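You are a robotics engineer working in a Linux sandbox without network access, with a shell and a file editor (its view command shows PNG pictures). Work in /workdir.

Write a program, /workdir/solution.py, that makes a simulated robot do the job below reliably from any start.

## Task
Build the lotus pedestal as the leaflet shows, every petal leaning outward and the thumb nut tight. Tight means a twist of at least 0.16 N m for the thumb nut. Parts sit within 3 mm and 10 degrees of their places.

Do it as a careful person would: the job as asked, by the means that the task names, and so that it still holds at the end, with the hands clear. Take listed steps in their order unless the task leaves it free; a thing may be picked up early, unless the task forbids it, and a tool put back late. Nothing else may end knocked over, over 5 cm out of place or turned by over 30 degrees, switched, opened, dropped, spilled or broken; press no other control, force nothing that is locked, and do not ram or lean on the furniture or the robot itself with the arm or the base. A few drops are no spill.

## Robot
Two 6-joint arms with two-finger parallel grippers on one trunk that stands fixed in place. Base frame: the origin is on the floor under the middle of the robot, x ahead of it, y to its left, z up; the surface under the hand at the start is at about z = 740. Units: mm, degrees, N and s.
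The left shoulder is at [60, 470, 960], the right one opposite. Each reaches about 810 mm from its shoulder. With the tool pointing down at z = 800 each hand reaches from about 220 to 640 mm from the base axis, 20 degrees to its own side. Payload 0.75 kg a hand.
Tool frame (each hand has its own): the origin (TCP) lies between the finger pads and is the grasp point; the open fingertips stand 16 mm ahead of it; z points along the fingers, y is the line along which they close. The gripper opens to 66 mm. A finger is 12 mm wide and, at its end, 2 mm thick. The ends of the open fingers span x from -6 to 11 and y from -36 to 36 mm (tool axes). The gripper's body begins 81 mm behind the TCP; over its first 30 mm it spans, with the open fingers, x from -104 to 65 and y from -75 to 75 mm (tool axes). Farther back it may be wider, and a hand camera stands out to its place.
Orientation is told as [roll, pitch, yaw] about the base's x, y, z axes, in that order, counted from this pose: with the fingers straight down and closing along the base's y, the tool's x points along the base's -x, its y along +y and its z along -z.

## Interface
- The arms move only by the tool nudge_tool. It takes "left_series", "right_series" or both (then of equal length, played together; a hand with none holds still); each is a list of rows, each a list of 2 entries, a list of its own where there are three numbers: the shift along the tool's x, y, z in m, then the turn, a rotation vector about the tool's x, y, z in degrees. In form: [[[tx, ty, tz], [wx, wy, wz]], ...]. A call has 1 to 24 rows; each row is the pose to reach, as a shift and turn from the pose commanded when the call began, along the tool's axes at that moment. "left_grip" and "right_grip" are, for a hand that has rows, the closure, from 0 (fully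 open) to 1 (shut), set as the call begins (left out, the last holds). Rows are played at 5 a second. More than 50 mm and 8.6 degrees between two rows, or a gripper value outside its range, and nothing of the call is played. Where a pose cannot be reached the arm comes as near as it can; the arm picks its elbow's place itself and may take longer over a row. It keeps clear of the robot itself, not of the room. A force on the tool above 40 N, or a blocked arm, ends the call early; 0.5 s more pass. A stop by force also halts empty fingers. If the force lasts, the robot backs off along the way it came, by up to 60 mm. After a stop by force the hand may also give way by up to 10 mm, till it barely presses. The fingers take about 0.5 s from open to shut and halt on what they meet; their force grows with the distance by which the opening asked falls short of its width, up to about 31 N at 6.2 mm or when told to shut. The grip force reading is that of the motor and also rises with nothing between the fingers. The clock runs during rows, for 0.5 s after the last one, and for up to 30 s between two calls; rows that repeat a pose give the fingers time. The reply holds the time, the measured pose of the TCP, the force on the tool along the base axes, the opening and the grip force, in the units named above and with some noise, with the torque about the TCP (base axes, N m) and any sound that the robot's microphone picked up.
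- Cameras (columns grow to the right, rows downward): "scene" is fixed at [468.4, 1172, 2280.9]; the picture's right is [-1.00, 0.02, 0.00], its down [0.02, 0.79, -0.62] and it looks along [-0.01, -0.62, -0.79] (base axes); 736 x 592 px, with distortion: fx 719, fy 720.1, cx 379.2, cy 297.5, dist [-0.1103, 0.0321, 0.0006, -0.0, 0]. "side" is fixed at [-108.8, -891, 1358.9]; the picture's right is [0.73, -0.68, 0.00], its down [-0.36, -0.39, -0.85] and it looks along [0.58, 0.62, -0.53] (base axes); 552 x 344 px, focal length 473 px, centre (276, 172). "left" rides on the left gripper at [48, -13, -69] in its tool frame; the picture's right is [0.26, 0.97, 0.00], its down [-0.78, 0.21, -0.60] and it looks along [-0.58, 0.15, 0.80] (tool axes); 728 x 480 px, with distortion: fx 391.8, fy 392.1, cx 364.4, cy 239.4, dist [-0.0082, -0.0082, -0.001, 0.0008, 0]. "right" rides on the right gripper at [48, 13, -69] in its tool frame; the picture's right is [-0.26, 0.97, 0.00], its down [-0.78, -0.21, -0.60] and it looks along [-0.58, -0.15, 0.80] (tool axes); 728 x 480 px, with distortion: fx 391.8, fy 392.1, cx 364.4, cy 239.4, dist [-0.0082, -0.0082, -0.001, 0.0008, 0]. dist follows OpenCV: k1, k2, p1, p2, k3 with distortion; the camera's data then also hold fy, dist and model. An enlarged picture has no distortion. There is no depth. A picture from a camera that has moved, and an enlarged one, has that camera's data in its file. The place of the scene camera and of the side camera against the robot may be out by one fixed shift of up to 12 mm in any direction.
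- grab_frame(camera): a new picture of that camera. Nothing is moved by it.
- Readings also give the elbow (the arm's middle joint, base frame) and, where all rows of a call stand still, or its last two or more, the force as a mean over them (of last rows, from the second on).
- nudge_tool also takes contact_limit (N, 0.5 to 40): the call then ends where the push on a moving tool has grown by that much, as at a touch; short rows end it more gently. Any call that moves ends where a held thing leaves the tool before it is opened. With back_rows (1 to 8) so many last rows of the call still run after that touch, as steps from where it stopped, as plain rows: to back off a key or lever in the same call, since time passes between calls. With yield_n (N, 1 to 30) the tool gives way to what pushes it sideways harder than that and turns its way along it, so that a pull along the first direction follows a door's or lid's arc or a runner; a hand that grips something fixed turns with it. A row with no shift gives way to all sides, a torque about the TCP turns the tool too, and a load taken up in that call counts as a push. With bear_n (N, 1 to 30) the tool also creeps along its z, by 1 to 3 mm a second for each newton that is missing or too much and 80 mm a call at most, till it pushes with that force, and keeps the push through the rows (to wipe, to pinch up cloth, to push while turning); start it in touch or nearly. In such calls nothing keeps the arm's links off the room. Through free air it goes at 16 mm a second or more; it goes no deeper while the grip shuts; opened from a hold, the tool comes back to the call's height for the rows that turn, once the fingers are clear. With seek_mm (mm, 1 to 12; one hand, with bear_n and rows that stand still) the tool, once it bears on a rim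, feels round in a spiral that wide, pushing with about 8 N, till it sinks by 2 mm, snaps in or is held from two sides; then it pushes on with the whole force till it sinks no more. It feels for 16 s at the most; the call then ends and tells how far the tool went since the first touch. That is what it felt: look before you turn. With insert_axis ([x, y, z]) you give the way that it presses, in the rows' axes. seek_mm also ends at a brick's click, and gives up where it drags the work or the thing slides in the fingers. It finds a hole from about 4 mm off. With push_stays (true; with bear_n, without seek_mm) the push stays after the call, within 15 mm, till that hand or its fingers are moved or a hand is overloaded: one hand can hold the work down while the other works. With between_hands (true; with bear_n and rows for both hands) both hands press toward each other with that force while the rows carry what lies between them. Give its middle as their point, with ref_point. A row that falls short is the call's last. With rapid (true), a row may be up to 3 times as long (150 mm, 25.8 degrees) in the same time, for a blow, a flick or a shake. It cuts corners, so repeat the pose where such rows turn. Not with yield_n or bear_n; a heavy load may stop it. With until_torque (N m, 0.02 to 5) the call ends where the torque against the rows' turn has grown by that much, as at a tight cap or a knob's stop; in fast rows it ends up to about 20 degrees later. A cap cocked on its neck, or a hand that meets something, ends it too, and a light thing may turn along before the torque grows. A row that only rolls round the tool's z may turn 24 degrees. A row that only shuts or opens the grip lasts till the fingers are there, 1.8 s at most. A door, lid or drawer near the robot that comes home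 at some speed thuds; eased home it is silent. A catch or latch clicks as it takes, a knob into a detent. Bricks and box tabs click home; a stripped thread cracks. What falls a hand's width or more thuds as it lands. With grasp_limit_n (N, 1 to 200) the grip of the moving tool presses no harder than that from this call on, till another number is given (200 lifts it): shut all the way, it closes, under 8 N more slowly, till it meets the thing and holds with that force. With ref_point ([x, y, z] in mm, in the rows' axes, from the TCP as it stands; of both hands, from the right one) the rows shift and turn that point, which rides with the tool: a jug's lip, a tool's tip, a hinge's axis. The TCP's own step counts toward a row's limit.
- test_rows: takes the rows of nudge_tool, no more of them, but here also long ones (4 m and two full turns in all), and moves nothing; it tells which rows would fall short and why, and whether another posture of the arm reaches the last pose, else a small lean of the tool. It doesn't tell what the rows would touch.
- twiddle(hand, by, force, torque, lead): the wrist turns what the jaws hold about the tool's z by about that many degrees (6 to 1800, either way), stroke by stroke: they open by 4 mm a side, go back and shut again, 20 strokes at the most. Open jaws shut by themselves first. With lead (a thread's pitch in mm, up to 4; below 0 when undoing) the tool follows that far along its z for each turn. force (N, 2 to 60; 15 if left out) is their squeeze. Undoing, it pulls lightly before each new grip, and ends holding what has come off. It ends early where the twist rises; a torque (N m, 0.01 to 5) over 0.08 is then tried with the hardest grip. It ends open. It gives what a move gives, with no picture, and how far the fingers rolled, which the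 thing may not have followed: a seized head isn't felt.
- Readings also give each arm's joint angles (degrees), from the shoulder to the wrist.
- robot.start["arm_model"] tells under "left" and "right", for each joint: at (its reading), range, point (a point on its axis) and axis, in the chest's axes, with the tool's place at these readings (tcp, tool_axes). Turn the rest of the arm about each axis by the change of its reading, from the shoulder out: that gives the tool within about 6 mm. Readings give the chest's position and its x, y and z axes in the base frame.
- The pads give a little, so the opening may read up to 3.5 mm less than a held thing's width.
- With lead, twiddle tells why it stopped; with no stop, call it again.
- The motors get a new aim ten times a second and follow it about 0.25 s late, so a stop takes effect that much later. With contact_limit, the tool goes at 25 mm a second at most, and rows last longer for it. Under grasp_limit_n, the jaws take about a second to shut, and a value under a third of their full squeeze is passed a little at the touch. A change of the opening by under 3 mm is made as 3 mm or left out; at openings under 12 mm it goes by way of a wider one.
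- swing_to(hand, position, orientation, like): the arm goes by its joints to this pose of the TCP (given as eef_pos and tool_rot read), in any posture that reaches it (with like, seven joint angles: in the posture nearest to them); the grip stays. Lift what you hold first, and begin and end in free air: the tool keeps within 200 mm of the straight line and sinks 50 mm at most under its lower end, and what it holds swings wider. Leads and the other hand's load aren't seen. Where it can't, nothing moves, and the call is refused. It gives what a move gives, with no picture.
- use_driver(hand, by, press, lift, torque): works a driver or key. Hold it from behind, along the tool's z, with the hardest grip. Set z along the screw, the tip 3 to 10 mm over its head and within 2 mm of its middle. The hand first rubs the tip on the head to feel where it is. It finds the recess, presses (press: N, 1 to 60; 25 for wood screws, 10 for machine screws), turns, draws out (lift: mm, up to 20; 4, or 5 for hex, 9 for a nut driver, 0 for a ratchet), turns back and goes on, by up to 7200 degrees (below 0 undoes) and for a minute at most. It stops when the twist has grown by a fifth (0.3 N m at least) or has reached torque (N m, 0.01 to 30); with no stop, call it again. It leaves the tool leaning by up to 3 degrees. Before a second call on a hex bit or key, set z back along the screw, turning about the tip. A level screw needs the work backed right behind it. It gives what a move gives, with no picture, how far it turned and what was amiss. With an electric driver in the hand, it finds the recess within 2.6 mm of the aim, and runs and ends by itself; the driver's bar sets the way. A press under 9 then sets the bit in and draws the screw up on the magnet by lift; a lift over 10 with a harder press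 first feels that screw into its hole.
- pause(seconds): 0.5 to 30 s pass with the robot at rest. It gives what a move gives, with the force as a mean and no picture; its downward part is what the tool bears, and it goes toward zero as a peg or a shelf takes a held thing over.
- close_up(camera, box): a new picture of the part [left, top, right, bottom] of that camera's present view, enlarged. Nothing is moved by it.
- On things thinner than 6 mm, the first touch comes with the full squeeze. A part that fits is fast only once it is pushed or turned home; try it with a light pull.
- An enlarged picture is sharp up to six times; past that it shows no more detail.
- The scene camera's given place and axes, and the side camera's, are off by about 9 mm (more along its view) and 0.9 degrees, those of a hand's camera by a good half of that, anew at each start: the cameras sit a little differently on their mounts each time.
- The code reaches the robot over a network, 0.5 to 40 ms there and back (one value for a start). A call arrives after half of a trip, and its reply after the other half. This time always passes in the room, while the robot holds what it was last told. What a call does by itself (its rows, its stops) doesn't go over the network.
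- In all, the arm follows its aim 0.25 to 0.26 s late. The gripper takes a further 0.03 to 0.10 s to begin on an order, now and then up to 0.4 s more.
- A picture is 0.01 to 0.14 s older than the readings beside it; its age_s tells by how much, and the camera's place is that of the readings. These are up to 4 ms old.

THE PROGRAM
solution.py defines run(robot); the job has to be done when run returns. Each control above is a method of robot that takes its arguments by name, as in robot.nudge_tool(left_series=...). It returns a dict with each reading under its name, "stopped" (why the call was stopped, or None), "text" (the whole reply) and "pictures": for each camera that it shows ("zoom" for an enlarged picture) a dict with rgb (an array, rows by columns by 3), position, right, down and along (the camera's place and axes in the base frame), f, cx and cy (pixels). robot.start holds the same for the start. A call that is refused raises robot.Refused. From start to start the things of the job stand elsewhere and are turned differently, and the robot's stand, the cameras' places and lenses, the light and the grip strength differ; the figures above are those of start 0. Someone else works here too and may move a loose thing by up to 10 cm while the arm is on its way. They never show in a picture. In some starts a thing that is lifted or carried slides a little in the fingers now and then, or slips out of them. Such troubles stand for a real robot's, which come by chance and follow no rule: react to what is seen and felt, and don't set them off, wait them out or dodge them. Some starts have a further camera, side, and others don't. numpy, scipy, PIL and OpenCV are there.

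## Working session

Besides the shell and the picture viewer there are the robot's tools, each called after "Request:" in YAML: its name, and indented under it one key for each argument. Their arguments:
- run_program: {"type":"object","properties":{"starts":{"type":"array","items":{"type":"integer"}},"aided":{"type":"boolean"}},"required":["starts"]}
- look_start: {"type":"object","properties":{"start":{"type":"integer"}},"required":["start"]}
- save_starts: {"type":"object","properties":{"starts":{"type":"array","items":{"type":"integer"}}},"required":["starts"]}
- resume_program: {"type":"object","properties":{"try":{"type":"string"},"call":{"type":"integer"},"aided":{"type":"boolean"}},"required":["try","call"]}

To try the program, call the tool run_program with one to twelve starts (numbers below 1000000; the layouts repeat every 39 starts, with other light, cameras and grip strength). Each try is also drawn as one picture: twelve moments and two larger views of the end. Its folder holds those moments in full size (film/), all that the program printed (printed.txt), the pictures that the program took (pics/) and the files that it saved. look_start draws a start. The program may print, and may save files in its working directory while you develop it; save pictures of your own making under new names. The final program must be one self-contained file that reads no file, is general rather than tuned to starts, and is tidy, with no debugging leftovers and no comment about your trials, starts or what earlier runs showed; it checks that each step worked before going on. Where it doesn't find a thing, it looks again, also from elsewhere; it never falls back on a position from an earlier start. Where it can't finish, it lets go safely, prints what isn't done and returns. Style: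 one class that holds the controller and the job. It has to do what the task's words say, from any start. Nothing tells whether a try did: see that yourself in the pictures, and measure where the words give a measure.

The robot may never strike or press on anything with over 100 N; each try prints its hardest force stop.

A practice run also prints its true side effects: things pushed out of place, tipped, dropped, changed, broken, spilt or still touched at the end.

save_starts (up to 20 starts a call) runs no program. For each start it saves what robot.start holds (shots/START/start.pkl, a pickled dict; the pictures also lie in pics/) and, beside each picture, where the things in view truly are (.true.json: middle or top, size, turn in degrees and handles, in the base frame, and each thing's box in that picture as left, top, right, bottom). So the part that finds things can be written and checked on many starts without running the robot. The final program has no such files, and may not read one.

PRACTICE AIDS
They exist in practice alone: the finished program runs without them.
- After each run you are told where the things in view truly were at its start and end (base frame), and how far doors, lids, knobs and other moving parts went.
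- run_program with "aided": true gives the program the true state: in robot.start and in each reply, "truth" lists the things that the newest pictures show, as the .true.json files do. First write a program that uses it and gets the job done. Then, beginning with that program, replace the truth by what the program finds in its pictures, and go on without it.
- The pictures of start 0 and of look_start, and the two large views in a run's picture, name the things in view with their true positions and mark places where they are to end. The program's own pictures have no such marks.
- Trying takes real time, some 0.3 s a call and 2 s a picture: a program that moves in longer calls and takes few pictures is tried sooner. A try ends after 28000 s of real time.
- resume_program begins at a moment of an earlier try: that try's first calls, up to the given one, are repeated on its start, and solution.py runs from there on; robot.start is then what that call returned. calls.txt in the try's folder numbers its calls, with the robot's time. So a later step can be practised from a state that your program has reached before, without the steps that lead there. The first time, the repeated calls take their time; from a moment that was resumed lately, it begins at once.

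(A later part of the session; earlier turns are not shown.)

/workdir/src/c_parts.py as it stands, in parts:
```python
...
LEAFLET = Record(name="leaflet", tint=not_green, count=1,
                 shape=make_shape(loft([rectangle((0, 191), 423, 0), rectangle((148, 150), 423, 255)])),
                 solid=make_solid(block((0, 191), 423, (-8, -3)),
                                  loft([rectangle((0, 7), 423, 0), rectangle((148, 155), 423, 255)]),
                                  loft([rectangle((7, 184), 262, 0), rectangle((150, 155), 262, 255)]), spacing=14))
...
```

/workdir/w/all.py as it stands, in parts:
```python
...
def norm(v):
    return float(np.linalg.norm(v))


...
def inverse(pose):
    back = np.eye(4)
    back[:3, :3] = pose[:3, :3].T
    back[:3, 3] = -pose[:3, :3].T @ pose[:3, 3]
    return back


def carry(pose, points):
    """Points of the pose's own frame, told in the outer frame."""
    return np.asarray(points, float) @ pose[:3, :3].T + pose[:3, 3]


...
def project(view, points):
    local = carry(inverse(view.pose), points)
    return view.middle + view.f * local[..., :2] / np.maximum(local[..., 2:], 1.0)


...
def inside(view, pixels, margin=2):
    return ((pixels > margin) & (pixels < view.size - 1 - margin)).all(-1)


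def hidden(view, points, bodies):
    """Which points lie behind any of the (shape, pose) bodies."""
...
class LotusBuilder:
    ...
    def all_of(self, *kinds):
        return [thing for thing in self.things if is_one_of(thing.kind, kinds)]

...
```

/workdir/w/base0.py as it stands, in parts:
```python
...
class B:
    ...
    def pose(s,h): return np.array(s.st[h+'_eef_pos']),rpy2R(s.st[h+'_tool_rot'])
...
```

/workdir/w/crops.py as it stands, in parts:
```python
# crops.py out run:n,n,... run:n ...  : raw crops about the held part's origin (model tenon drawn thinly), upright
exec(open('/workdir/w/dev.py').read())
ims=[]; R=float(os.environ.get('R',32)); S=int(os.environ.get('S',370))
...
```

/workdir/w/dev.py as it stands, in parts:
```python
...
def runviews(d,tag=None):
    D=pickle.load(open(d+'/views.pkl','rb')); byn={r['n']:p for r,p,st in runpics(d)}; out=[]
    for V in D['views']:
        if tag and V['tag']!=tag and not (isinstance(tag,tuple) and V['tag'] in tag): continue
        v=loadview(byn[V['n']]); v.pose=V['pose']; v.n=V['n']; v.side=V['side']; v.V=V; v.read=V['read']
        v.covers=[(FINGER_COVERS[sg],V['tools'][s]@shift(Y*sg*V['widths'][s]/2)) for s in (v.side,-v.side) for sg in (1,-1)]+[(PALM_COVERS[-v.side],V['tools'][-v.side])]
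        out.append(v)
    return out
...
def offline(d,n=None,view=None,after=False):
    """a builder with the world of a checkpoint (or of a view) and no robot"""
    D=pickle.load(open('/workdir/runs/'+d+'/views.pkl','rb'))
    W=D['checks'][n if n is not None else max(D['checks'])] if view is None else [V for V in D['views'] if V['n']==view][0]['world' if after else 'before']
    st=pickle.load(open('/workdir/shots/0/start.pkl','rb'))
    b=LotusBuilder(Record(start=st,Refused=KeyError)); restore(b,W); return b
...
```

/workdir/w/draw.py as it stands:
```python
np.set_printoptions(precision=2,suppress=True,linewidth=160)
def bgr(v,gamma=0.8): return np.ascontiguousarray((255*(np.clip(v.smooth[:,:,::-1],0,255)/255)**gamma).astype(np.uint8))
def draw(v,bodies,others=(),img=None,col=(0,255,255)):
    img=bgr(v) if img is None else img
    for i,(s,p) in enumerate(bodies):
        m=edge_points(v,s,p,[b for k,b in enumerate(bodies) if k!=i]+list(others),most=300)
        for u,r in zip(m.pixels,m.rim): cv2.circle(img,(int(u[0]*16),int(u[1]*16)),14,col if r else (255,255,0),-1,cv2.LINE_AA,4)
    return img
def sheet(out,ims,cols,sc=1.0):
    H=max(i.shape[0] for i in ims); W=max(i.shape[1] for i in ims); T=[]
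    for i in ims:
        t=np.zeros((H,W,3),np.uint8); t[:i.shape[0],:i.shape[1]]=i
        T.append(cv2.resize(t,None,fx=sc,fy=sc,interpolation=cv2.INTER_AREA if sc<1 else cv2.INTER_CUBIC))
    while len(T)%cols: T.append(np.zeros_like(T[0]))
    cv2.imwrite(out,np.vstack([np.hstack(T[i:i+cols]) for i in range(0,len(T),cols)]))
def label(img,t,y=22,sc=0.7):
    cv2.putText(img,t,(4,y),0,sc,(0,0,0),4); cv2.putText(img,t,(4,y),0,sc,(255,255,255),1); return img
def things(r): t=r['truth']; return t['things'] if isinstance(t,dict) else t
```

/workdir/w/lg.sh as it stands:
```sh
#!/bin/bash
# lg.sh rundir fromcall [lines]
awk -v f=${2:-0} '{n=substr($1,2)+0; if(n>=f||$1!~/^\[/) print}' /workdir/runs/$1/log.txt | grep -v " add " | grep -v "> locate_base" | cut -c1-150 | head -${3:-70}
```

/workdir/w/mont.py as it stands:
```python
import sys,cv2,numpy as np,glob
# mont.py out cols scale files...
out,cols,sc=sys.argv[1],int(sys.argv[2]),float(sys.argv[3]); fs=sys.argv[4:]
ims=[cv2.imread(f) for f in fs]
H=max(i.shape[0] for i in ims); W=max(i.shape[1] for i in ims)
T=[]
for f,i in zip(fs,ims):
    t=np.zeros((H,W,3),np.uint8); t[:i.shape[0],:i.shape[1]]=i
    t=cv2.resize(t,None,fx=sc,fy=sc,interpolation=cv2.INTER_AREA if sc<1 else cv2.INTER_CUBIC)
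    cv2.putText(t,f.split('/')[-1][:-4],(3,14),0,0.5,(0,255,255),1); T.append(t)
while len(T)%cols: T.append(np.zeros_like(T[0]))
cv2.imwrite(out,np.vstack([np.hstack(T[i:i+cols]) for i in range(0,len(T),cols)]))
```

```bash
cd /workdir && cat src/h_find.py src/m_job.py
```

```text
    # ------------------------------------------------------------ finding things
    # A thing's seat is its pose on the base once it is built in, and None until then.

    def shapes(self, spare=()):
        return [(thing.kind.shape, thing.pose) for thing in self.things if not is_one_of(thing, spare)]

    def all_of(self, *kinds):
        return [thing for thing in self.things if is_one_of(thing.kind, kinds)]

    def built(self, *kinds):
        return [thing for thing in (self.all_of(*kinds) if kinds else self.things) if thing.seat is not None]

    def missing(self, kinds):
        held = [arm.load.kind for arm in self.arms.values() if arm.load]
        return [kind for kind in kinds if len(self.all_of(kind)) + is_one_of(kind, held) < kind.count]

    def forget(self, thing):
        self.things = [other for other in self.things if other is not thing]

    def add(self, found, seat=None):
        if found:
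            self.things.append(Record(kind=found.kind, pose=found.pose, seat=seat, failures=0, home=found.pose, drawn=False))
        return found and self.things[-1]

    def possible(self, found):
        """Whether a thing could lie so: on something, not inside another, and not where it twice proved a mirage."""
        body = found.kind.solid, found.pose
        known = [(thing.kind.solid, thing.pose) for thing in self.things] + self.fixtures[:1]
        return (-7 < min(self.clearance([body], []), *(gap_between(body, other, 9) for other in known)) < 8
                and all(norm(middle_of(found) - middle_of(other)) > 12 for other in self.things)
                and sum(kind is found.kind and norm(middle_of(found) - place) < 8 for kind, place in self.mirages) < 2)

    def views_of(self, point, views, most=3):
        """Those views that show a point, the ones that have it nearest to their free middle first."""
        leaflets = [(LEAFLET.shape, thing.pose) for thing in self.all_of(LEAFLET)]
        clear = [view for view in views if inside(view, project(view, point), 15)
                 and not hidden(view, point[None], view.covers + leaflets)[0]]
        return sorted(clear, key=lambda view: norm(project(view, point) - view.size * [0.5, 0.3]))[:most]

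    def unexplained(self, view):
        """How densely a view shows unknown things on the table about each place, at a quarter of its size."""
        pixels = np.dstack(np.meshgrid(np.arange(0, view.size[0], 4), np.arange(0, view.size[1], 4)))
        colours, points = view.smooth[::4, ::4], on_level(view, pixels, TABLE)
        local = carry(inverse(self.table), points)
        odd = (local[..., 0] > 4 - self.table_size[0]) & (np.abs(local[..., 1]) < self.table_size[1] / 2 - 12)
        odd &= (local[..., 0] < -4) & (not_green(colours) > 0.5) | (local[..., 0] < 40) & (redness(colours) > 0.9)
        odd &= np.linalg.norm(points - view.pose[:3, 3], axis=2) < 2.2 * (view.pose[2, 3] - TABLE)
        racks = self.all_of(*RACKS)
        odd[odd] = ~hidden(view, points[odd], view.covers + self.shapes(racks))
        pale = odd & (colours[..., 0] < 1.6 * colours[..., 1])
        odd[pale] = ~hidden(view, points[pale], [(rack.kind.shape, rack.pose) for rack in racks])
        scale = view.f / norm(on_level(view, view.middle, TABLE) - view.pose[:3, 3]) / 4
        return cv2.GaussianBlur(odd.astype(np.float32), (0, 0), max(7 * scale, 0.5)), scale

    def explain(self, views, least):
        """Seeks missing parts wherever a view is at least that dense with the unknown."""
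        for view in views:
            tried = []
            while len(tried) < 14 and self.missing(LOOSE):
                density, scale = self.unexplained(view)
                for place in tried:
                    cv2.circle(density, place, int(22 * scale), 0, -1)
                _, most, _, place = cv2.minMaxLoc(density)
                if most < least:
                    break
                tried.append(place)
                pixel = np.array(place) * 4.0
                colours = cv2.getRectSubPix(view.smooth, (int(60 * scale) + 1,) * 2, tuple(pixel))
                likely = [kind for kind in self.missing(LOOSE) if kind.tint(colours).mean() > 0.12]
                seeing = self.views_of(on_level(view, pixel, TABLE + 8), views)
                if likely and (is_one_of(view, seeing[:2]) or least < 0.5):
                    more = [other for other in seeing if other is not view][:2]
                    self.add(identify([view, *more], pixel, likely, self.shapes(), self.possible))

    def cover_map(self, views):
        """Cells on the table, and for each: 1 if the views show it covered, -1 if bare, 0 if they don't show it.

        What is known to stand there, racks aside, counts as hiding a cell.
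        """
        steps = [np.arange(4, size - 4, CELL) for size in self.table_size]
        cells = np.dstack(np.meshgrid(steps[0] - self.table_size[0], steps[1] - self.table_size[1] / 2, 8, indexing="ij"))
        cells = carry(self.table, cells)
        screens, sums, counts = self.shapes(self.all_of(*RACKS)), 0.0, 0
        for view in views:
            pixels = project(view, cells)
            seen = inside(view, pixels) & (np.linalg.norm(cells - view.pose[:3, 3], axis=2) < 2.2 * (view.pose[2, 3] - TABLE))
            seen[seen] = ~hidden(view, on_level(view, pixels[seen], TABLE - 1), view.covers + screens)
            green = greenness(cv2.remap(view.smooth, pixels.astype(np.float32), None, cv2.INTER_LINEAR))
            sums, counts = sums + seen * (1 - 2 * green), counts + seen
        return cells, sums / np.maximum(counts, 1)

    def track_racks(self, views):
        """Finds each rack where it covers most of what isn't bare, and fits it there; tells whether one has moved."""
        cells, cover = self.cover_map(views)
        strayed = False
        for kind in RACKS:
            rack = next(iter(self.all_of(kind)), None)
            room = cover.copy()
            for thing in self.all_of(LEAFLET, *[other for other in RACKS if other is not kind]):
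                room[distances(thing.kind.solid, thing.pose, cells.reshape(-1, 3)).reshape(room.shape) < 4] = -1
            last = upright([*rack.pose[:2, 3], TABLE], bearing(rack.pose[:2, 0])) if rack else self.table
            yaw, turns = bearing((inverse(self.table) @ last)[:2, 0]), sorted(range(-81, 82, 3), key=abs)
            way = np.linalg.norm((cells - last[:3, 3])[..., :2], axis=2) * bool(rack)
            areas = np.array([cv2.filter2D(room + 1, -1, footprint(kind.size, yaw + by), borderType=cv2.BORDER_CONSTANT)
                              - np.prod(kind.size) - 15 * (way + abs(by)) for by in turns])
            best = np.unravel_index(areas.argmax(), areas.shape)
            stays = rack and areas[best] - areas[0].flat[way.argmin()] < 1500
            pose = last if stays else upright([*cells[best[1:]][:2], TABLE], bearing(last[:2, 0]) + turns[best[0]])
            seeing = sorted(views, key=lambda view: -edge_points(view, kind.shape, pose).share)[:3]
            found = fit_across(seeing, kind, pose, ON_A_LEVEL, self.shapes([rack]), 5 if stays else 12)
            fitted, covered = found.support > 0.6 and found.share > 0.25, areas[best] > 0.4 * np.prod(kind.size)
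            gone = rack and not stays and (way[best[1:]] > 25 or abs(turns[best[0]]) > 9)
            if rack and (fitted or gone and covered):
                rack.pose = found.pose if fitted else pose
                rack.home = rack.pose if gone and not rack.drawn else rack.home
            elif covered and not rack:
                self.add(found if fitted else Record(kind=kind, pose=pose))
            strayed |= bool(gone)
        return strayed

    def search_racks(self, views, standing):
        """Petals on a rack have nearly its colour, so they are sought by their edges alone."""
        for rack in self.all_of(*RACKS):
            for kind, slot in [(kind, slot) for kind in PETALS for slot in rack.kind.slots] if standing else ():
                pose = rack.pose @ slot @ turn(Y * 4)
                seeing = self.views_of(carry(pose, kind.solid.middle), views)
                taken = any(norm(thing.pose[:3, 3] - pose[:3, 3]) < 12 for thing in self.all_of(*PETALS))
                if seeing and self.missing([kind]) and not taken:
                    found = fit_across(seeing, kind, pose, [2, 2, 1.5, 3, 3, 3], self.shapes())
                    self.add(found.support > 0.62 and found.share > 0.35 and found)
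            seeing = [] if standing else self.views_of(middle_of(rack), views)
            for first, view in enumerate(seeing):
                while self.missing(LOOSE) and self.add(identify(
                        seeing[first:] + seeing[:first], project(view, middle_of(rack)), self.missing(LOOSE),
                        self.shapes(), self.possible, TABLE + rack.kind.height, reach=100)):
                    pass

    def discover(self, views):
        """Finds the things in the views that aren't known yet, the big ones first."""
        self.search_racks(views, standing=True)
        for least in (0.995, 0.55, 0.28):
            self.explain(views, least)
        self.search_racks(views, standing=False)

    def review(self, views, point, radius):
        """Checks the loose things around a point against fresh views, and finds those that have moved."""
        doubtful = []
        for thing in self.all_of(*LOOSE):
            seeing = self.views_of(middle_of(thing), views)
            if seeing and thing.seat is None and norm(middle_of(thing) - point) < radius + thing.kind.solid.radius:
                found = fit_across(seeing, thing.kind, thing.pose, slack_of(thing), self.shapes([thing]))
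                if found.support > 0.72 and found.share > 0.3:
                    thing.pose = found.pose
                elif found.share > 0.45:
                    doubtful.append((thing, found))
                    self.forget(thing)
        known = list(self.things)
        self.discover(views)
        for thing, found in doubtful:
            new = [other for other in self.all_of(thing.kind) if not is_one_of(other, known)
                   and norm(middle_of(other) - middle_of(thing)) < 25]
            if new:
                new[0].failures = thing.failures
            elif self.missing([thing.kind]) and found.support > 0.55:
                self.things.append(thing)

    def map_room(self, views):
        """Finds the table's top, the wall behind it and the leaflet."""
        (along, across), yaw = outline_of_table(views)
        self.table = upright(about_z(yaw) @ [along[1], across.mean(), TABLE], yaw)
        self.table_size = along[1] - along[0], across[1] - across[0]
        self.fixtures = [(WALL_SOLID, self.table), (PLATFORM_SOLID, np.eye(4))]
        guess = self.table @ shift(X * -200)
        guesses = [(LEAFLET, guess @ turn(Z * angle), ON_A_LEVEL) for angle in range(-9, 10, 3)]
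        near = sorted(views, key=lambda view: -edge_points(view, LEAFLET.shape, guess).length)[:4]
        found = [best_match(near[k:] + near[:k], guesses, 70, self.shapes(), tried=2) for k in range(len(near))]
        self.add(max(found, key=lambda match: match.support if match else 0))

    def survey(self, arm, swerve=0.0):
        """Pictures that cover the arm's half of the table; swerve shifts them all a little."""
        self.park(self.other(arm))
        views = []
        for x, y, rise, roll in ((580, 130, 88, -30), (580, 580, 88, -30), (380, 570, 88, 170), (480, 480, 88, 150),
                                 (630, 380, 70, -150), (330, 330, 88, 150), (280, 180, 88, 150)):
            target = np.array([x + swerve, (y - swerve) * arm.side, TABLE])
            poses = (self.looking_pose(arm, target, self.azimuth_of(arm, target), rise - less, 380 - abs(swerve),
                                       roll * arm.side, 150) for less in (0, 7, 14, 22, 30))
            if any(self.travel(arm, pose, width=None if arm.load else 66) for pose in poses):
                views.append(self.look(arm))
        return views

    def look_over(self, *arms):
        """Checks all that lies on the table, or on these arms' sides of it, from new places each time."""
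        self.searches += 1
        views = [view for arm in arms or self.arms.values() for view in self.survey(arm, 45 * np.sin(2.4 * self.searches))]
        self.track_racks(views)
        self.review(views, self.base.pose[:3, 3], 1000)

    def search_for(self, kind):
        self.look_over()
        need(len(self.all_of(kind)) > len(self.built(kind)), f"no {kind.name} is to be seen")

    # ------------------------------------------------------------ the job

    def handiest(self, kind):
        """The loose part of a kind that is easiest to get, and the arm on its side."""
        def nearest_arm(thing):
            return self.arms[1 if middle_of(thing)[1] > -40 * kind.side else -1]

        def trouble(thing):
            middle = middle_of(thing)
            return (60 * thing.failures + norm((middle - shoulder_of(nearest_arm(thing).side))[:2]) - 4 * middle[2]
                    - 0.5 * abs(middle[1]) + 3 * max(carry(inverse(self.table), middle)[0] + 100, 0))

        thing = min((thing for thing in self.all_of(kind) if thing.seat is None), key=trouble)
        return thing, nearest_arm(thing)

    def fetch(self, arm, thing):
        """Picks up a loose part, or pushes it to where it can be picked up; each try at a part takes other chances."""
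        try:
            if thing.failures % 7 == 6:
                self.look_over()
            thing = self.inspect(arm, thing)
            grasp = (self.plan_petal_grasp if is_one_of(thing.kind, PETALS) else self.plan_hub_grasp)(arm, thing)
            awkward = grasp is None or grasp.risk > (1.5, 1, 1.5, 3)[thing.failures % 4]
            stroke = self.plan_push(arm, thing, self.strokes(arm, thing)) if awkward else None
            cramped = awkward or grasp.room < 2.5
            if cramped and (stroke is None or stroke.worth < 20 or thing.failures > 2) and self.widen_gap(arm, thing):
                return
            if stroke:
                self.push(arm, thing, stroke)
            else:
                self.take(arm, thing, need(grasp, f"the {thing.kind.name} can be neither gripped nor pushed free"))
        finally:
            thing.failures += 1

    def advance(self, kind):
        """Does the next thing that brings a part of this kind toward its seat."""
        arm = next((arm for arm in self.arms.values() if arm.load), None)
        if arm:
            arm.load.tries += 1
            if arm.load.tries > 3 or arm.load.kind is not kind:
                self.lay_down(arm)
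            elif not arm.load.final:
                self.hand_over(arm)
            else:
                (self.insert if is_one_of(kind, PETALS) else self.set_on_stud if kind is NUT else self.put_on_post)(arm)
        elif len(self.all_of(kind)) == len(self.built(kind)):
            if is_one_of(kind, PETALS):
                self.attempt(self.count_petals)
            if len(self.built(kind)) < kind.count:
                self.search_for(kind)
        else:
            thing, arm = self.handiest(kind)
            if is_one_of(kind, PETALS):
                self.face_slot_to(arm if stands(thing) else self.other(arm), kind)
            self.fetch(arm, thing)

    def persist(self, step, progress, goal=1):
        """Repeats a step until the progress reaches the goal, starting anew wherever it goes wrong."""
        trouble, tries = "it took too many tries", 0
        while progress() < goal:
            before, tries = progress(), tries + 1
            need(tries <= PATIENCE and self.clock < TIME_LIMIT, trouble)
            try:
                step()
                self.setbacks = 0
            except (RuntimeError, self.robot.Refused) as error:
                trouble, self.setbacks = str(error), self.setbacks + 1
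                self.take_in(self.robot.pause(seconds=0.5))
            tries *= progress() <= before

    def fit_all(self, kind):
        """Builds in all parts of a kind. The base goes to a handy place first, and petals are counted afterward."""
        if kind is LARGE_PETAL or kind is POD:
            self.attempt(self.arrange_base)
        for _ in range(3):
            self.persist(lambda: self.advance(kind), lambda: len(self.built(kind)), kind.count)
            if is_one_of(kind, PETALS):
                self.attempt(self.count_petals)
            if len(self.built(kind)) == kind.count:
                return

    def attempt(self, step, *arguments):
        """Does a step that the job can go on without."""
        try:
            step(*arguments)
        except (RuntimeError, self.robot.Refused):
            pass

    def look_around(self):
        self.calibrate()
        views = self.survey(self.arms[-1]) + self.survey(self.arms[1])
        self.map_room(views)
        self.track_racks(views)
        self.discover(views)

    def finish_nut(self):
        self.fit_all(NUT)
        self.turn_nut()

    def tidy_up(self):
        """Lays down what the hands still hold, puts the racks back, and takes the hands away from the work."""
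        for arm in self.arms.values():
            if arm.load:
                self.attempt(self.lay_down, arm)
            elif self.base:
                self.attempt(self.withdraw, arm)
        for rack in self.all_of(*RACKS):
            if rack.drawn:
                self.attempt(self.put_back, rack)
        for arm in [*self.arms.values()] * 2:
            self.attempt(self.park, arm)

    def build(self):
        """Does the whole job, and tells what is left undone."""
        try:
            self.look_around()
            for kind in STEPS[:-1]:
                self.fit_all(kind)
            self.persist(self.finish_nut, lambda: self.twist, TIGHT)
        except (RuntimeError, self.robot.Refused) as error:
            print(f"Gave up: {error}.")
        self.tidy_up()
        undone = [f"{kind.count - len(self.built(kind))} x {kind.name} not fitted" for kind in STEPS
                  if len(self.built(kind)) < kind.count] + ["thumb nut not tight"] * (self.twist < TIGHT)
        print("Not done: " + ", ".join(undone) if undone else f"The pedestal is built; the nut took {self.twist:.2f} N m.")
```

```bash
cd /workdir && bash w/lg.sh 035_start5 640 150 | cut -c1-220; ls runs/035_start5 | head -20; ls runs/035_start5/film
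```

```text
[640 1108s]  > confirm_petal left large petal [36.0 1.0 109.0 0.0 0.0 1.6]
[641 1108s]   true_view view641 -> 0.79
[641 1108s]   petal_in -> sup=0.54 share=0.63 rise=0.2
[641 1108s]   > count_petals
[643 1110s]    true_view view643 -> 0.76
[645 1113s]    true_view view645 -> 0.75
[645 1113s]    petal_in -> sup=0.68 share=0.69 rise=-0.9
[645 1113s]    petal_in -> sup=0.91 share=0.54 rise=0.2
[645 1113s]    petal_in -> sup=0.70 share=0.68 rise=-1.6
[645 1113s]    petal_in -> sup=0.81 share=0.73 rise=0.6
[645 1113s]    petal_in -> sup=0.66 share=0.56 rise=-1.9
[645 1113s]    petal_in -> sup=0.78 share=0.75 rise=0.6
[645 1113s]    petal_in -> sup=0.96 share=0.49 rise=-1.5
[645 1113s]    petal_in -> sup=0.73 share=0.72 rise=0.1
[645 1113s]    petal_in -> sup=0.64 share=0.58 rise=-4.0
[645 1113s]    petal_in -> sup=0.20 share=0.82 rise=0.0
[645 1113s] > fetch left large petal@[768.2 382.8 750.2]
[645 1113s]  > inspect left large petal@[768.2 382.8 750.2]
[648 1120s]   track_racks -> False
[650 1124s]   identify_afresh large petal@[768.2 382.8 750.2] -> large petal@[770.2 366.0 750.8]
[650 1124s]  plan_petal_grasp left -> {width=55.98 style=(45,-15,0,6) cost=6.59 opening=66 room=1.37}
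[650 1124s]  plan_push left -> {worth=3.99 change=[-10.6 86.4 0.0 0.0 0.0 -202.2]}
[650 1124s]  > push left large petal@[770.2 366.0 750.8] {worth=3.99 change=[-10.6 86.4 0.0 0.0 0.0 -202.2]}
[654 1133s]   settle left -> 1.42
[655 1135s]   touch_down left -> 0.00
[657 1140s] > fetch left large petal@[792.1 457.6 750.8]
[657 1140s]  > inspect left large petal@[792.1 457.6 750.8]
[660 1146s]   track_racks -> False
[662 1151s]   identify_afresh large petal@[792.1 457.6 750.8] -> large petal@[765.2 447.3 751.3]
[662 1151s]  plan_petal_grasp left -> {width=54.51 style=(0,15,0,0) cost=2.54 opening=66 room=2.50}
[662 1151s]  > take left large petal@[765.2 447.3 751.3] {width=54.51 style=(0,15,0,0) cost=2.54 opening=66 room=2.50}
[665 1158s]   settle left -> 1.21
[666 1159s]   touch_down left -> 0.00
[666 1159s]   settle left -> 0.74
[667 1161s]   grip left -> 53.40
[668 1162s]   grip left -> 53.00
[670 1164s]   measure_load left -> 0.89 [-0.3 -0.3 0.6 -2.0 -2.5 -0.3]
[670 1164s] > hand_over left
[670 1164s]  meeting left -> ([418.2 72.6 1041.4 74.1 114.9 -4.7],{width=6.43 style=(12,180) cost=1.18 opening=24.43})
[671 1168s]  STOPPED nudge_tool stopped in row 11 (left hand): the held thing left the tool; the commanded pose is now the measured one
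[671 1168s]  SOUND heard: thud
[672 1169s]  anchor right -> None
[674 1172s]  anchor left -> None
[675 1174s]  !! hand_over RuntimeError('the large petal slipped')
[676 1175s] > count_petals
[678 1177s]  true_view view678 -> 0.76
[680 1180s]  true_view view680 -> 0.82
[680 1180s]  petal_in -> sup=0.70 share=0.68 rise=-0.9
[680 1180s]  petal_in -> sup=0.80 share=0.68 rise=-0.2
[680 1180s]  petal_in -> sup=0.70 share=0.66 rise=-1.4
[680 1180s]  petal_in -> sup=0.92 share=0.53 rise=0.7
[680 1180s]  petal_in -> sup=0.66 share=0.56 rise=-2.1
[680 1180s]  petal_in -> sup=0.80 share=0.71 rise=0.7
[680 1180s]  petal_in -> sup=0.94 share=0.48 rise=-1.3
[680 1180s]  petal_in -> sup=0.85 share=0.76 rise=-0.1
[680 1180s]  petal_in -> sup=0.65 share=0.67 rise=-2.1
[680 1180s]  petal_in -> sup=0.65 share=0.55 rise=0.4
[680 1180s]  petal_in -> sup=0.20 share=0.82 rise=0.0
[680 1180s] > search_for large petal
[680 1180s]  > look_over
[680 1180s]   > survey left 35.72
[696 1204s]   > survey right 35.72
[713 1230s]   track_racks -> False
[713 1230s]  !! search_for RuntimeError('no large petal is to be seen')
[714 1261s] > count_petals
[716 1263s]  true_view view716 -> 0.77
[718 1266s]  true_view view718 -> 0.77
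[718 1266s]  petal_in -> sup=0.72 share=0.74 rise=2.7
[718 1266s]  petal_in -> sup=0.91 share=0.55 rise=0.3
[718 1266s]  petal_in -> sup=0.59 share=0.49 rise=2.3
[718 1266s]  petal_in -> sup=0.85 share=0.74 rise=0.6
[718 1266s]  petal_in -> sup=0.58 share=0.45 rise=-0.7
[718 1266s]  petal_in -> sup=0.81 share=0.60 rise=1.0
[718 1266s]  petal_in -> sup=0.91 share=0.52 rise=2.1
[718 1266s]  petal_in -> sup=0.75 share=0.70 rise=0.3
[718 1266s]  petal_in -> sup=0.70 share=0.59 rise=-1.4
[718 1266s]  petal_in -> sup=0.72 share=0.47 rise=-0.1
[718 1266s]  petal_in -> sup=0.18 share=0.60 rise=0.0
[718 1266s] > search_for large petal
[718 1266s]  > look_over
[718 1266s]   > survey left -7.84
[734 1292s]   > survey right -7.84
[751 1317s]   track_racks -> False
[751 1317s]  !! search_for RuntimeError('no large petal is to be seen')
[752 1348s] > count_petals
[754 1350s]  true_view view754 -> 0.76
[756 1353s]  true_view view756 -> 0.82
[756 1353s]  petal_in -> sup=0.72 share=0.73 rise=0.1
[756 1353s]  petal_in -> sup=0.81 share=0.68 rise=-0.1
[756 1353s]  petal_in -> sup=0.70 share=0.68 rise=-0.4
[756 1353s]  petal_in -> sup=0.94 share=0.52 rise=0.7
[756 1353s]  petal_in -> sup=0.63 share=0.57 rise=-0.5
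[756 1353s]  petal_in -> sup=0.77 share=0.71 rise=0.6
[756 1353s]  petal_in -> sup=0.95 share=0.48 rise=-0.4
[756 1353s]  petal_in -> sup=0.83 share=0.73 rise=0.2
[756 1353s]  petal_in -> sup=0.60 share=0.66 rise=-3.9
[756 1353s]  petal_in -> sup=0.71 share=0.58 rise=0.0
[756 1353s]  petal_in -> sup=0.18 share=0.78 rise=0.0
[756 1353s] > search_for large petal
[756 1353s]  > look_over
[756 1353s]   > survey left -24.15
[773 1380s]   > survey right -24.15
[790 1406s]   track_racks -> False
[790 1406s]  !! search_for RuntimeError('no large petal is to be seen')
[791 1436s] > count_petals
[793 1439s]  true_view view793 -> 0.77
[795 1442s]  true_view view795 -> 0.76
[795 1442s]  petal_in -> sup=0.72 share=0.74 rise=0.5
[795 1442s]  petal_in -> sup=0.91 share=0.55 rise=0.4
[795 1442s]  petal_in -> sup=0.72 share=0.68 rise=0.1
[795 1442s]  petal_in -> sup=0.84 share=0.73 rise=0.6
[795 1442s]  petal_in -> sup=0.68 share=0.56 rise=-0.4
[795 1442s]  petal_in -> sup=0.77 share=0.60 rise=0.8
[795 1442s]  petal_in -> sup=0.95 share=0.47 rise=0.1
[795 1442s]  petal_in -> sup=0.75 share=0.73 rise=0.5
[795 1442s]  petal_in -> sup=0.66 share=0.66 rise=-3.2
[795 1442s]  petal_in -> sup=0.70 share=0.48 rise=0.1
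[795 1442s]  petal_in -> sup=0.16 share=0.79 rise=0.0
[795 1442s] > search_for large petal
[795 1442s]  > look_over
[795 1442s]   > survey left 43.45
[811 1467s]   > survey right 43.45
[828 1493s]   track_racks -> False
[828 1493s]  !! search_for RuntimeError('no large petal is to be seen')
[829 1524s] > count_petals
[831 1526s]  true_view view831 -> 0.77
[833 1529s]  true_view view833 -> 0.79
[833 1529s]  petal_in -> sup=0.71 share=0.74 rise=0.6
[833 1529s]  petal_in -> sup=0.81 share=0.72 rise=0.2
[833 1529s]  petal_in -> sup=0.72 share=0.70 rise=0.0
[833 1529s]  petal_in -> sup=0.93 share=0.53 rise=0.6
[833 1529s]  petal_in -> sup=0.67 share=0.56 rise=-0.6
[833 1529s]  petal_in -> sup=0.77 share=0.68 rise=0.5
[833 1529s]  petal_in -> sup=0.95 share=0.52 rise=-0.0
[833 1529s]  petal_in -> sup=0.87 share=0.76 rise=0.3
[833 1529s]  petal_in -> sup=0.65 share=0.65 rise=-3.2
[833 1529s]  petal_in -> sup=0.69 share=0.59 rise=0.1
[833 1529s]  petal_in -> sup=0.20 share=0.77 rise=0.0
[833 1529s] > search_for large petal
[833 1529s]  > look_over
[833 1529s]   > survey left -39.94
[849 1554s]   > survey right -39.94
[866 1580s]   track_racks -> False
[866 1580s] > arrange_base -110
[868 1601s]  > shift_base right [421.7 15.9 740.0 0.0 0.0 90.4]
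[870 1605s]   true_view view870 -> 0.68
[873 1608s]   settle right -> 0.66
[874 1609s]   grip right -> 15.80
[875 1612s]   STOPPED nudge_tool stopped in row 11 (right hand): the arm was blocked; the commanded pose is now the measured one
[882 1639s]   grip right -> 35.90
calls.txt
d0073.jpg
d0075.jpg
d0077.jpg
d0084.jpg
d0086.jpg
d0090.jpg
d0091.jpg
d0100.jpg
d0102.jpg
d0104.jpg
d0109.jpg
d0111.jpg
d0114.jpg
d0116.jpg
d0118.jpg
d0120.jpg
d0122.jpg
d0126.jpg
d0128.jpg
00_0s.png
01_58s.png
02_118s.png
03_241s.png
04_378s.png
05_586s.png
06_939s.png
07_1159s.png
08_1436s.png
09_1781s.png
10_2219s.png
11_2698s.png
```

```bash
cd /workdir && ls runs/035_start5 | tr '\n' ' ' | cut -c1-3000; echo; cat w/ms.sh; cat w/dev.py | head -120
```

```text
calls.txt d0073.jpg d0075.jpg d0077.jpg d0084.jpg d0086.jpg d0090.jpg d0091.jpg d0100.jpg d0102.jpg d0104.jpg d0109.jpg d0111.jpg d0114.jpg d0116.jpg d0118.jpg d0120.jpg d0122.jpg d0126.jpg d0128.jpg d0131.jpg d0133.jpg d0135.jpg d0137.jpg d0139.jpg d0141.jpg d0143.jpg d0146.jpg d0148.jpg d0151.jpg d0154.jpg d0160.jpg d0162.jpg d0166.jpg d0167.jpg d0174.jpg d0176.jpg d0178.jpg d0184.jpg d0186.jpg d0189.jpg d0190.jpg d0199.jpg d0201.jpg d0203.jpg d0208.jpg d0210.jpg d0213.jpg d0214.jpg d0223.jpg d0225.jpg d0227.jpg d0234.jpg d0236.jpg d0238.jpg d0246.jpg d0249.jpg d0258.jpg d0260.jpg d0264.jpg d0266.jpg d0276.jpg d0279.jpg d0281.jpg d0283.jpg d0285.jpg d0287.jpg d0293.jpg d0296.jpg d0304.jpg d0306.jpg d0310.jpg d0313.jpg d0321.jpg d0324.jpg d0327.jpg d0329.jpg d0331.jpg d0333.jpg d0335.jpg d0338.jpg d0340.jpg d0351.jpg d0353.jpg d0355.jpg d0361.jpg d0365.jpg d0374.jpg d0376.jpg d0380.jpg d0382.jpg d0386.jpg d0389.jpg d0391.jpg d0393.jpg d0405.jpg d0407.jpg d0409.jpg d0411.jpg d0417.jpg d0423.jpg d0425.jpg d0427.jpg d0430.jpg d0432.jpg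 d0434.jpg d0440.jpg d0443.jpg d0447.jpg d0449.jpg d0455.jpg d0458.jpg d0460.jpg d0463.jpg d0471.jpg d0473.jpg d0475.jpg d0485.jpg d0487.jpg d0494.jpg d0496.jpg d0503.jpg d0505.jpg d0508.jpg d0510.jpg d0512.jpg d0515.jpg d0517.jpg d0519.jpg d0530.jpg d0532.jpg d0544.jpg d0546.jpg d0549.jpg d0551.jpg d0553.jpg d0555.jpg d0557.jpg d0560.jpg d0562.jpg d0572.jpg d0574.jpg d0583.jpg d0585.jpg d0593.jpg d0599.jpg d0602.jpg d0610.jpg d0615.jpg d0624.jpg d0626.jpg d0631.jpg d0633.jpg d0638.jpg d0641.jpg d0643.jpg d0645.jpg d0648.jpg d0650.jpg d0660.jpg d0662.jpg d0664.jpg d0670.jpg d0678.jpg d0680.jpg d0683.jpg d0685.jpg d0688.jpg d0690.jpg d0692.jpg d0694.jpg d0696.jpg d0700.jpg d0702.jpg d0705.jpg d0707.jpg d0709.jpg d0711.jpg d0713.jpg d0716.jpg d0718.jpg d0721.jpg d0723.jpg d0726.jpg d0728.jpg d0730.jpg d0732.jpg d0734.jpg d0738.jpg d0740.jpg d0743.jpg d0745.jpg d0747.jpg d0749.jpg d0751.jpg d0754.jpg d0756.jpg d0760.jpg d0762.jpg d0765.jpg d0767.jpg d0769.jpg d0771.jpg d0773.jpg d0777.jpg d0779.jpg d0782.jpg d0784.jpg d0786.jpg d0788.jpg d0790.jpg d0793.jpg d0795.jpg d0798.jpg d0800.jpg d0803.jpg d0805.jpg d0807.jpg d0809.jpg d0811.jpg d0815.jpg d0817.jpg d0820.jpg d0822.jpg d0824.jpg d0826.jpg d0828.jpg d0831.jpg d0833.jpg d0836.jpg d0838.jpg d0841.jpg d0843.jpg d0845.jpg d0847.jpg d0849.jpg d0853.jpg d0855.jpg d0858.jpg d0860.jpg d0862.jpg d0864.jpg d0866.jpg d0868.jpg d0870.jpg d0884.jpg d0887.jpg d0889.jpg d0893.jpg d0895.jpg d0898.jpg d0900.jpg d0903.jpg d0905.jpg d0907.jpg d0909.jpg d0911.jpg d0915.jpg d0917.jpg d0920.jpg d0922.jpg d0924.jpg d0926.jpg d0928.jpg d0931.jpg d0933.jpg d0936.jpg d0938.jpg d0941.jpg d0943.jpg d0945.jpg d0947.jpg d0949.jpg d0953.jpg d0955.jpg d0958.jpg d0960.jpg d0962.jpg d0964.jpg d0966.jpg d0969.jpg d0971.jpg d0975.jpg d0977.jpg d0980.jpg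 d0982.jpg d0984.jpg d0986.jpg d0988.jpg d0992.jpg d0994.jpg d0997.jpg d0999.jpg d1001.jpg d1003.jpg d1005.jpg d1008.jpg d1010.jpg d1013.jpg d1015.jpg 

#!/bin/bash
# ms.sh cols scale run:from-to ... : montage of the overlays in those call ranges -> /tmp/m.png
c=$1; s=$2; shift 2; rm -f /tmp/m.png; fs=()
for a in "$@"; do d=${a%%:*}; IFS=, read -ra rs <<< "${a#*:}"; for r in "${rs[@]}"; do for n in $(seq ${r%-*} ${r#*-}); do f=$(printf /workdir/runs/$d/d%04d.jpg $n); [ -f $f ] && fs+=($f); done; done; done
python3 /workdir/w/mont.py /tmp/m.png $c $s "${fs[@]}"; echo ${#fs[@]} pictures
import sys,json,pickle,glob,time,os
for f in sorted(glob.glob('/workdir/src/[a-z]_*.py')): pass
exec(compile(''.join(open(f).read() for f in sorted(glob.glob('/workdir/src/[a-z]_*.py'))),'/workdir/w/all.py','exec'))
open('/workdir/w/all.py','w').write(''.join(open(f).read() for f in sorted(glob.glob('/workdir/src/[a-z]_*.py'))))
exec(open('/workdir/w/draw.py').read())
def loadview(path):
    j=json.load(open(path[:-4]+'.json')); j['rgb']=cv2.imread(path)[:,:,::-1].copy()
    v=make_view(j); v.path=path
    return v
def runpics(d):
    L=pickle.load(open(d+'/log.pkl','rb')); ps=[p for p in sorted(glob.glob(d+'/pics/*.png'),key=lambda p:int(os.path.basename(p).split('_')[0])) if '/000_' not in p]
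    out=[]; st={}; ps=ps[len(ps)-sum('left_eef_pos' not in r for r in L):]
    for r in L:
        if 'left_eef_pos' in r: st=r
        else: out.append((r,ps[len(out)],st))
    return out
def fitdims(make,par,sig,items,tint=None,rounds=(10,6,4,4,3),slack=(8,8,8,3,3,5),extra=None):
    """joint fit of shape parameters and poses; items=[view,pose,others]"""
    par=np.array(par,float); p0=par.copy(); sig=np.array(sig,float); n=len(par)
    E=[it[1].copy() for it in items]
    for reach in rounds:
        D=[]; cache={}
        for it in items:
            v,pose,oth=it[:3]; key=tuple(it[3:])
            if key not in cache:
                S=make(par,*key); cache[key]=S,[(make(par+np.eye(n)[k]*0.01,*key).points-S.points)/0.01 for k in range(n)]
            S,dV=cache[key]
            m=edge_points(v,S,pose,oth,most=600); e,t=m.edges,m.part
            if len(t)<3: D.append((np.zeros((1,4)),np.zeros((1,4)),np.zeros((1,6)),np.zeros((1,n)))); continue
            off,w=edges_across(v,m,reach,tint); J=pixel_rates(v,m,pose[:3,3])
            Jp=np.array([(((d[e[:,0]]*(1-t)+d[e[:,1]]*t)@pose[:3,:3].T)*J[:,:3]).sum(1) for d in dV]).T
            D.append((off,w,J,Jp))
        x=np.zeros(n+6*len(items))
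        for sg in np.geomspace(reach/2,max(reach/6,0.7),7):
            H=np.zeros((len(x),len(x))); g=np.zeros(len(x)); sup=[]
            H[:n,:n]=np.diag(1/sig**2); g[:n]=-(par+x[:n]-p0)/sig**2
            if extra is not None:
                r0=extra(par+x[:n]); A=np.array([(extra(par+x[:n]+np.eye(n)[k]*0.01)-r0)/0.01 for k in range(n)]).T
                H[:n,:n]+=A.T@A; g[:n]-=A.T@r0
            for i,(off,w,J,Jp) in enumerate(D):
                idx=np.r_[0:n,n+6*i:n+6*i+6]; A=np.c_[Jp,J]
                miss=off-(A@x[idx])[:,None]; b=w*np.exp(-.5*(miss/sg)**2); sup.append((np.minimum(2*w,1)*np.exp(-.5*(miss/1.2)**2)).max(1).mean()); b/=b.sum(1,keepdims=True)+0.15
                tr=0.3/max(sg,1)**2
                H[np.ix_(idx,idx)]+=tr*(A.T*b.sum(1))@A; g[idx]+=tr*A.T@(b*miss).sum(1)
                k=idx[n:]; P=1/np.array(slack,float)**2; H[k,k]+=P; g[k]-=P*(step_between(E[i],items[i][1])+x[k])
            x+=np.linalg.solve(H,g)
        par+=x[:n]
        for i,it in enumerate(items): it[1]=moved(it[1],x[n+6*i:n+6*i+6])
    return par,np.sqrt(np.diag(np.linalg.inv(H))[:n]),np.array(sup)
def runviews(d,tag=None):
    D=pickle.load(open(d+'/views.pkl','rb')); byn={r['n']:p for r,p,st in runpics(d)}; out=[]
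    for V in D['views']:
        if tag and V['tag']!=tag and not (isinstance(tag,tuple) and V['tag'] in tag): continue
        v=loadview(byn[V['n']]); v.pose=V['pose']; v.n=V['n']; v.side=V['side']; v.V=V; v.read=V['read']
        v.covers=[(FINGER_COVERS[sg],V['tools'][s]@shift(Y*sg*V['widths'][s]/2)) for s in (v.side,-v.side) for sg in (1,-1)]+[(PALM_COVERS[-v.side],V['tools'][-v.side])]
        out.append(v)
    return out
def ortho(views,z=740,x=(150,850),y=(-800,800),res=1.0):
    xs=np.arange(x[1],x[0],-res); ys=np.arange(y[1],y[0],-res); G=np.dstack([*np.meshgrid(xs,ys,indexing='ij'),np.full((len(xs),len(ys)),z)])
    out=np.zeros(G.shape,np.uint8); best=np.full(G.shape[:2],-1.0)
    for v in views:
        p=project(v,G); m=np.full(v.size[::-1],255,np.uint8)
        for s,P in v.covers[:2]: cv2.fillConvexPoly(m,cv2.convexHull(np.clip(project(v,carry(P,s.points)),-5000,5000).astype(np.int32)),0)
        ok=cv2.remap(m,p.astype(np.float32),None,0)>0; d=v.pose[:3,3]-G; q=d[...,2]/np.linalg.norm(d,axis=2)*ok
        im=cv2.remap(bgr(v),p.astype(np.float32),None,1); k=(q>best)&ok; out[k]=im[k]; best[k]=q[k]
    for yy in range(y[0],y[1],100): cv2.line(out,(int((y[1]-yy)/res),0),(int((y[1]-yy)/res),8),(0,255,255)); cv2.putText(out,str(yy),(int((y[1]-yy)/res),20),0,.4,(0,255,255))
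    for xx in range(x[0]+50,x[1],100): cv2.line(out,(0,int((x[1]-xx)/res)),(8,int((x[1]-xx)/res)),(0,255,255)); cv2.putText(out,str(xx),(10,int((x[1]-xx)/res)),0,.4,(0,255,255))
    return out
KINDS={k.name:k for k in [BASE,LEAFLET,*RACKS,*LOOSE]}
def restore(b,W):
    b.things=[Record(kind=KINDS[n],pose=p,home=p,drawn=False,seat=s,failures=0) for n,p,s in W['things']]; b.base=b.all_of(BASE)[0]; b.table,b.table_size=W['table'],W['table_size']
    b.fixtures=[(WALL_SOLID,b.table),(PLATFORM_SOLID,np.eye(4))]
    for s,a in b.arms.items():
        vars(a).update(W['arms'][s]); l=W['loads'].get(s); a.load=l and Record(kind=KINDS[l[0]],hold=l[1],width=l[2],final=l[3])
def offline(d,n=None,view=None,after=False):
    """a builder with the world of a checkpoint (or of a view) and no robot"""
    D=pickle.load(open('/workdir/runs/'+d+'/views.pkl','rb'))
    W=D['checks'][n if n is not None else max(D['checks'])] if view is None else [V for V in D['views'] if V['n']==view][0]['world' if after else 'before']
    st=pickle.load(open('/workdir/shots/0/start.pkl','rb'))
    b=LotusBuilder(Record(start=st,Refused=KeyError)); restore(b,W); return b
def body_name(b,body):
    for t in b.things:
        if t.kind.solid is body[0] and t.pose is body[1]: return t.kind.name
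    return {id(WALL_SOLID):'wall',id(PLATFORM_SOLID):'platform',id(FOREARM_SOLID):'forearm',id(PALM_SOLIDS[1]):'palm',id(PALM_SOLIDS[-1]):'palm',id(FINGER_SOLIDS[1]):'finger',id(FINGER_SOLIDS[-1]):'finger'}.get(id(body[0]),'load')
def gaps(b,arm,joints,below=30):
    return sorted((round(g,1),body_name(b,x),body_name(b,o)) for x in b.arm_bodies(arm,joints) for o in b.obstacles(arm) for g in [gap_between(x,o,below)] if g<below)
```

```bash
cd /workdir && rm -f /tmp/m.png; bash w/ms.sh 4 0.6 035_start5:681-696,718-734; ls -la /tmp/m.png
```

```text
15 pictures
-rw-r--r-- 1 agent agent 2253589 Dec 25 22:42 /tmp/m.png
```

View /tmp/m.png

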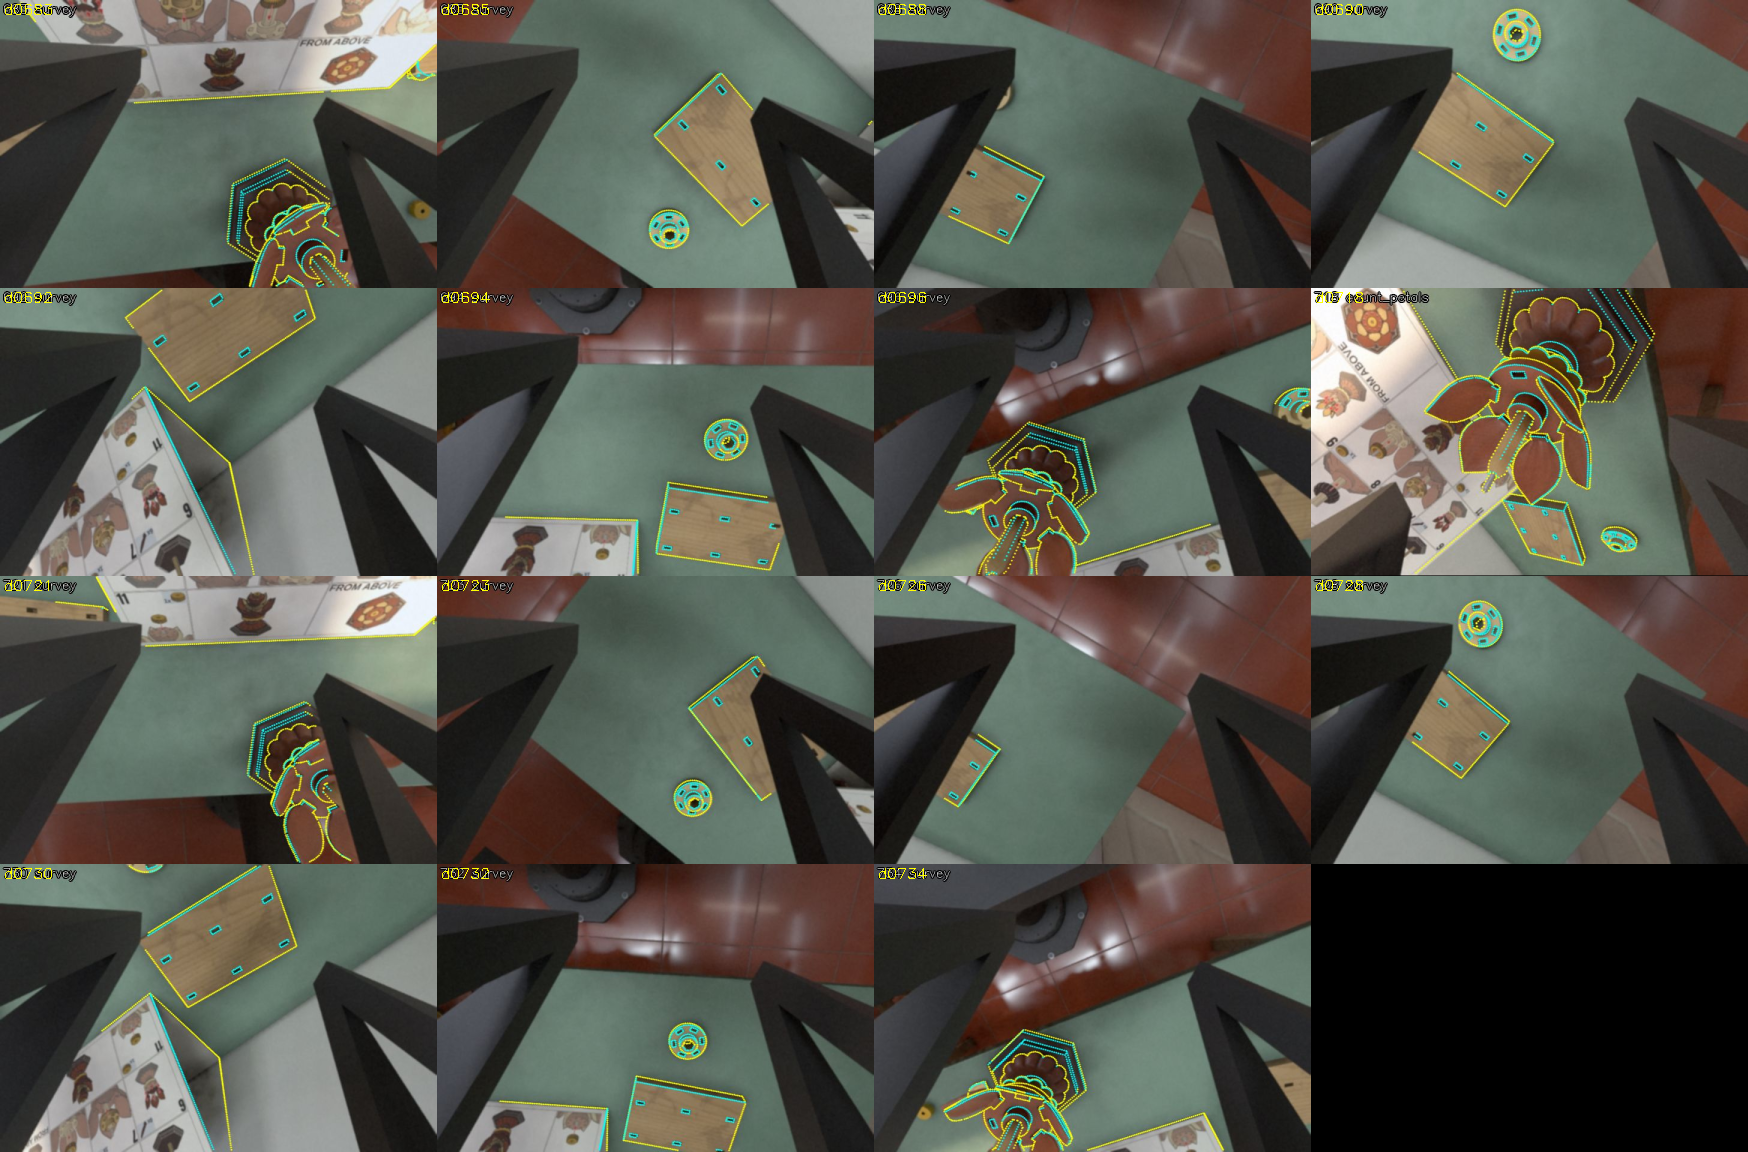

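```bash
cd /workdir && ls runs/035_start5 | grep -v '^d[0-9]'; python3 - <<'E'
exec(open('/workdir/w/dev.py').read())
vs=runviews('/workdir/runs/035_start5')
P=np.array([641,222,768.])
ims=[]
for v in vs:
    if v.n>671:
        p=project(v,P)
        if inside(v,p,10) and not hidden(v,P[None],v.covers)[0]:
            d=np.linalg.norm(P-v.pose[:3,3]); s=int(70*v.f/d)
            im=cv2.getRectSubPix(bgr(v),(2*s,2*s),tuple(map(float,p))); im=cv2.resize(im,(300,300),interpolation=cv2.INTER_CUBIC)
            cv2.putText(im,f"{v.n} {v.V['tag']}",(3,14),0,.5,(0,255,255)); ims.append(im)
print(len(ims))
ims=ims[:18]
while len(ims)%6: ims.append(np.zeros_like(ims[0]))
cv2.imwrite('/tmp/m.png',np.vstack([np.hstack(ims[i:i+6]) for i in range(0,len(ims),6)]))
b=offline('035_start5',view=692)
print([ (t.kind.name,t.pose[:3,3].round(0)) for t in b.things if t.seat is None])
L=b.all_of(LEAFLET)[0]; print(carry(inverse(L.pose),P))
E
grep -n "LEAFLET" src/c_parts.py; grep -n -A22 "def leaflet" src/c_parts.py
```

```text
calls.txt
film
film.png
log.pkl
log.txt
pics
printed.txt
solution.py
views.pkl
61
[('leaflet', array([603.,  52., 741.])), ('large rack', array([611., 401., 741.])), ('small rack', array([ 679., -264.,  739.])), ('small petal', array([ 728., -201.,  755.])), ('small petal', array([ 759., -434.,  745.])), ('seed pod', array([ 470., -365.,  739.])), ('small petal', array([ 546., -353.,  745.])), ('small petal', array([ 650., -465.,  746.])), ('small petal', array([ 434., -117.,  746.])), ('small petal', array([ 657., -373.,  748.])), ('thumb nut', array([ 619., -197.,  741.])), ('stamen collar', array([ 380., -360.,  738.])), ('narrow petal ring', array([460., 397., 741.]))]
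[ 36.09 170.43  26.66]
130:LEAFLET = Record(name="leaflet", tint=not_green, count=1,
```

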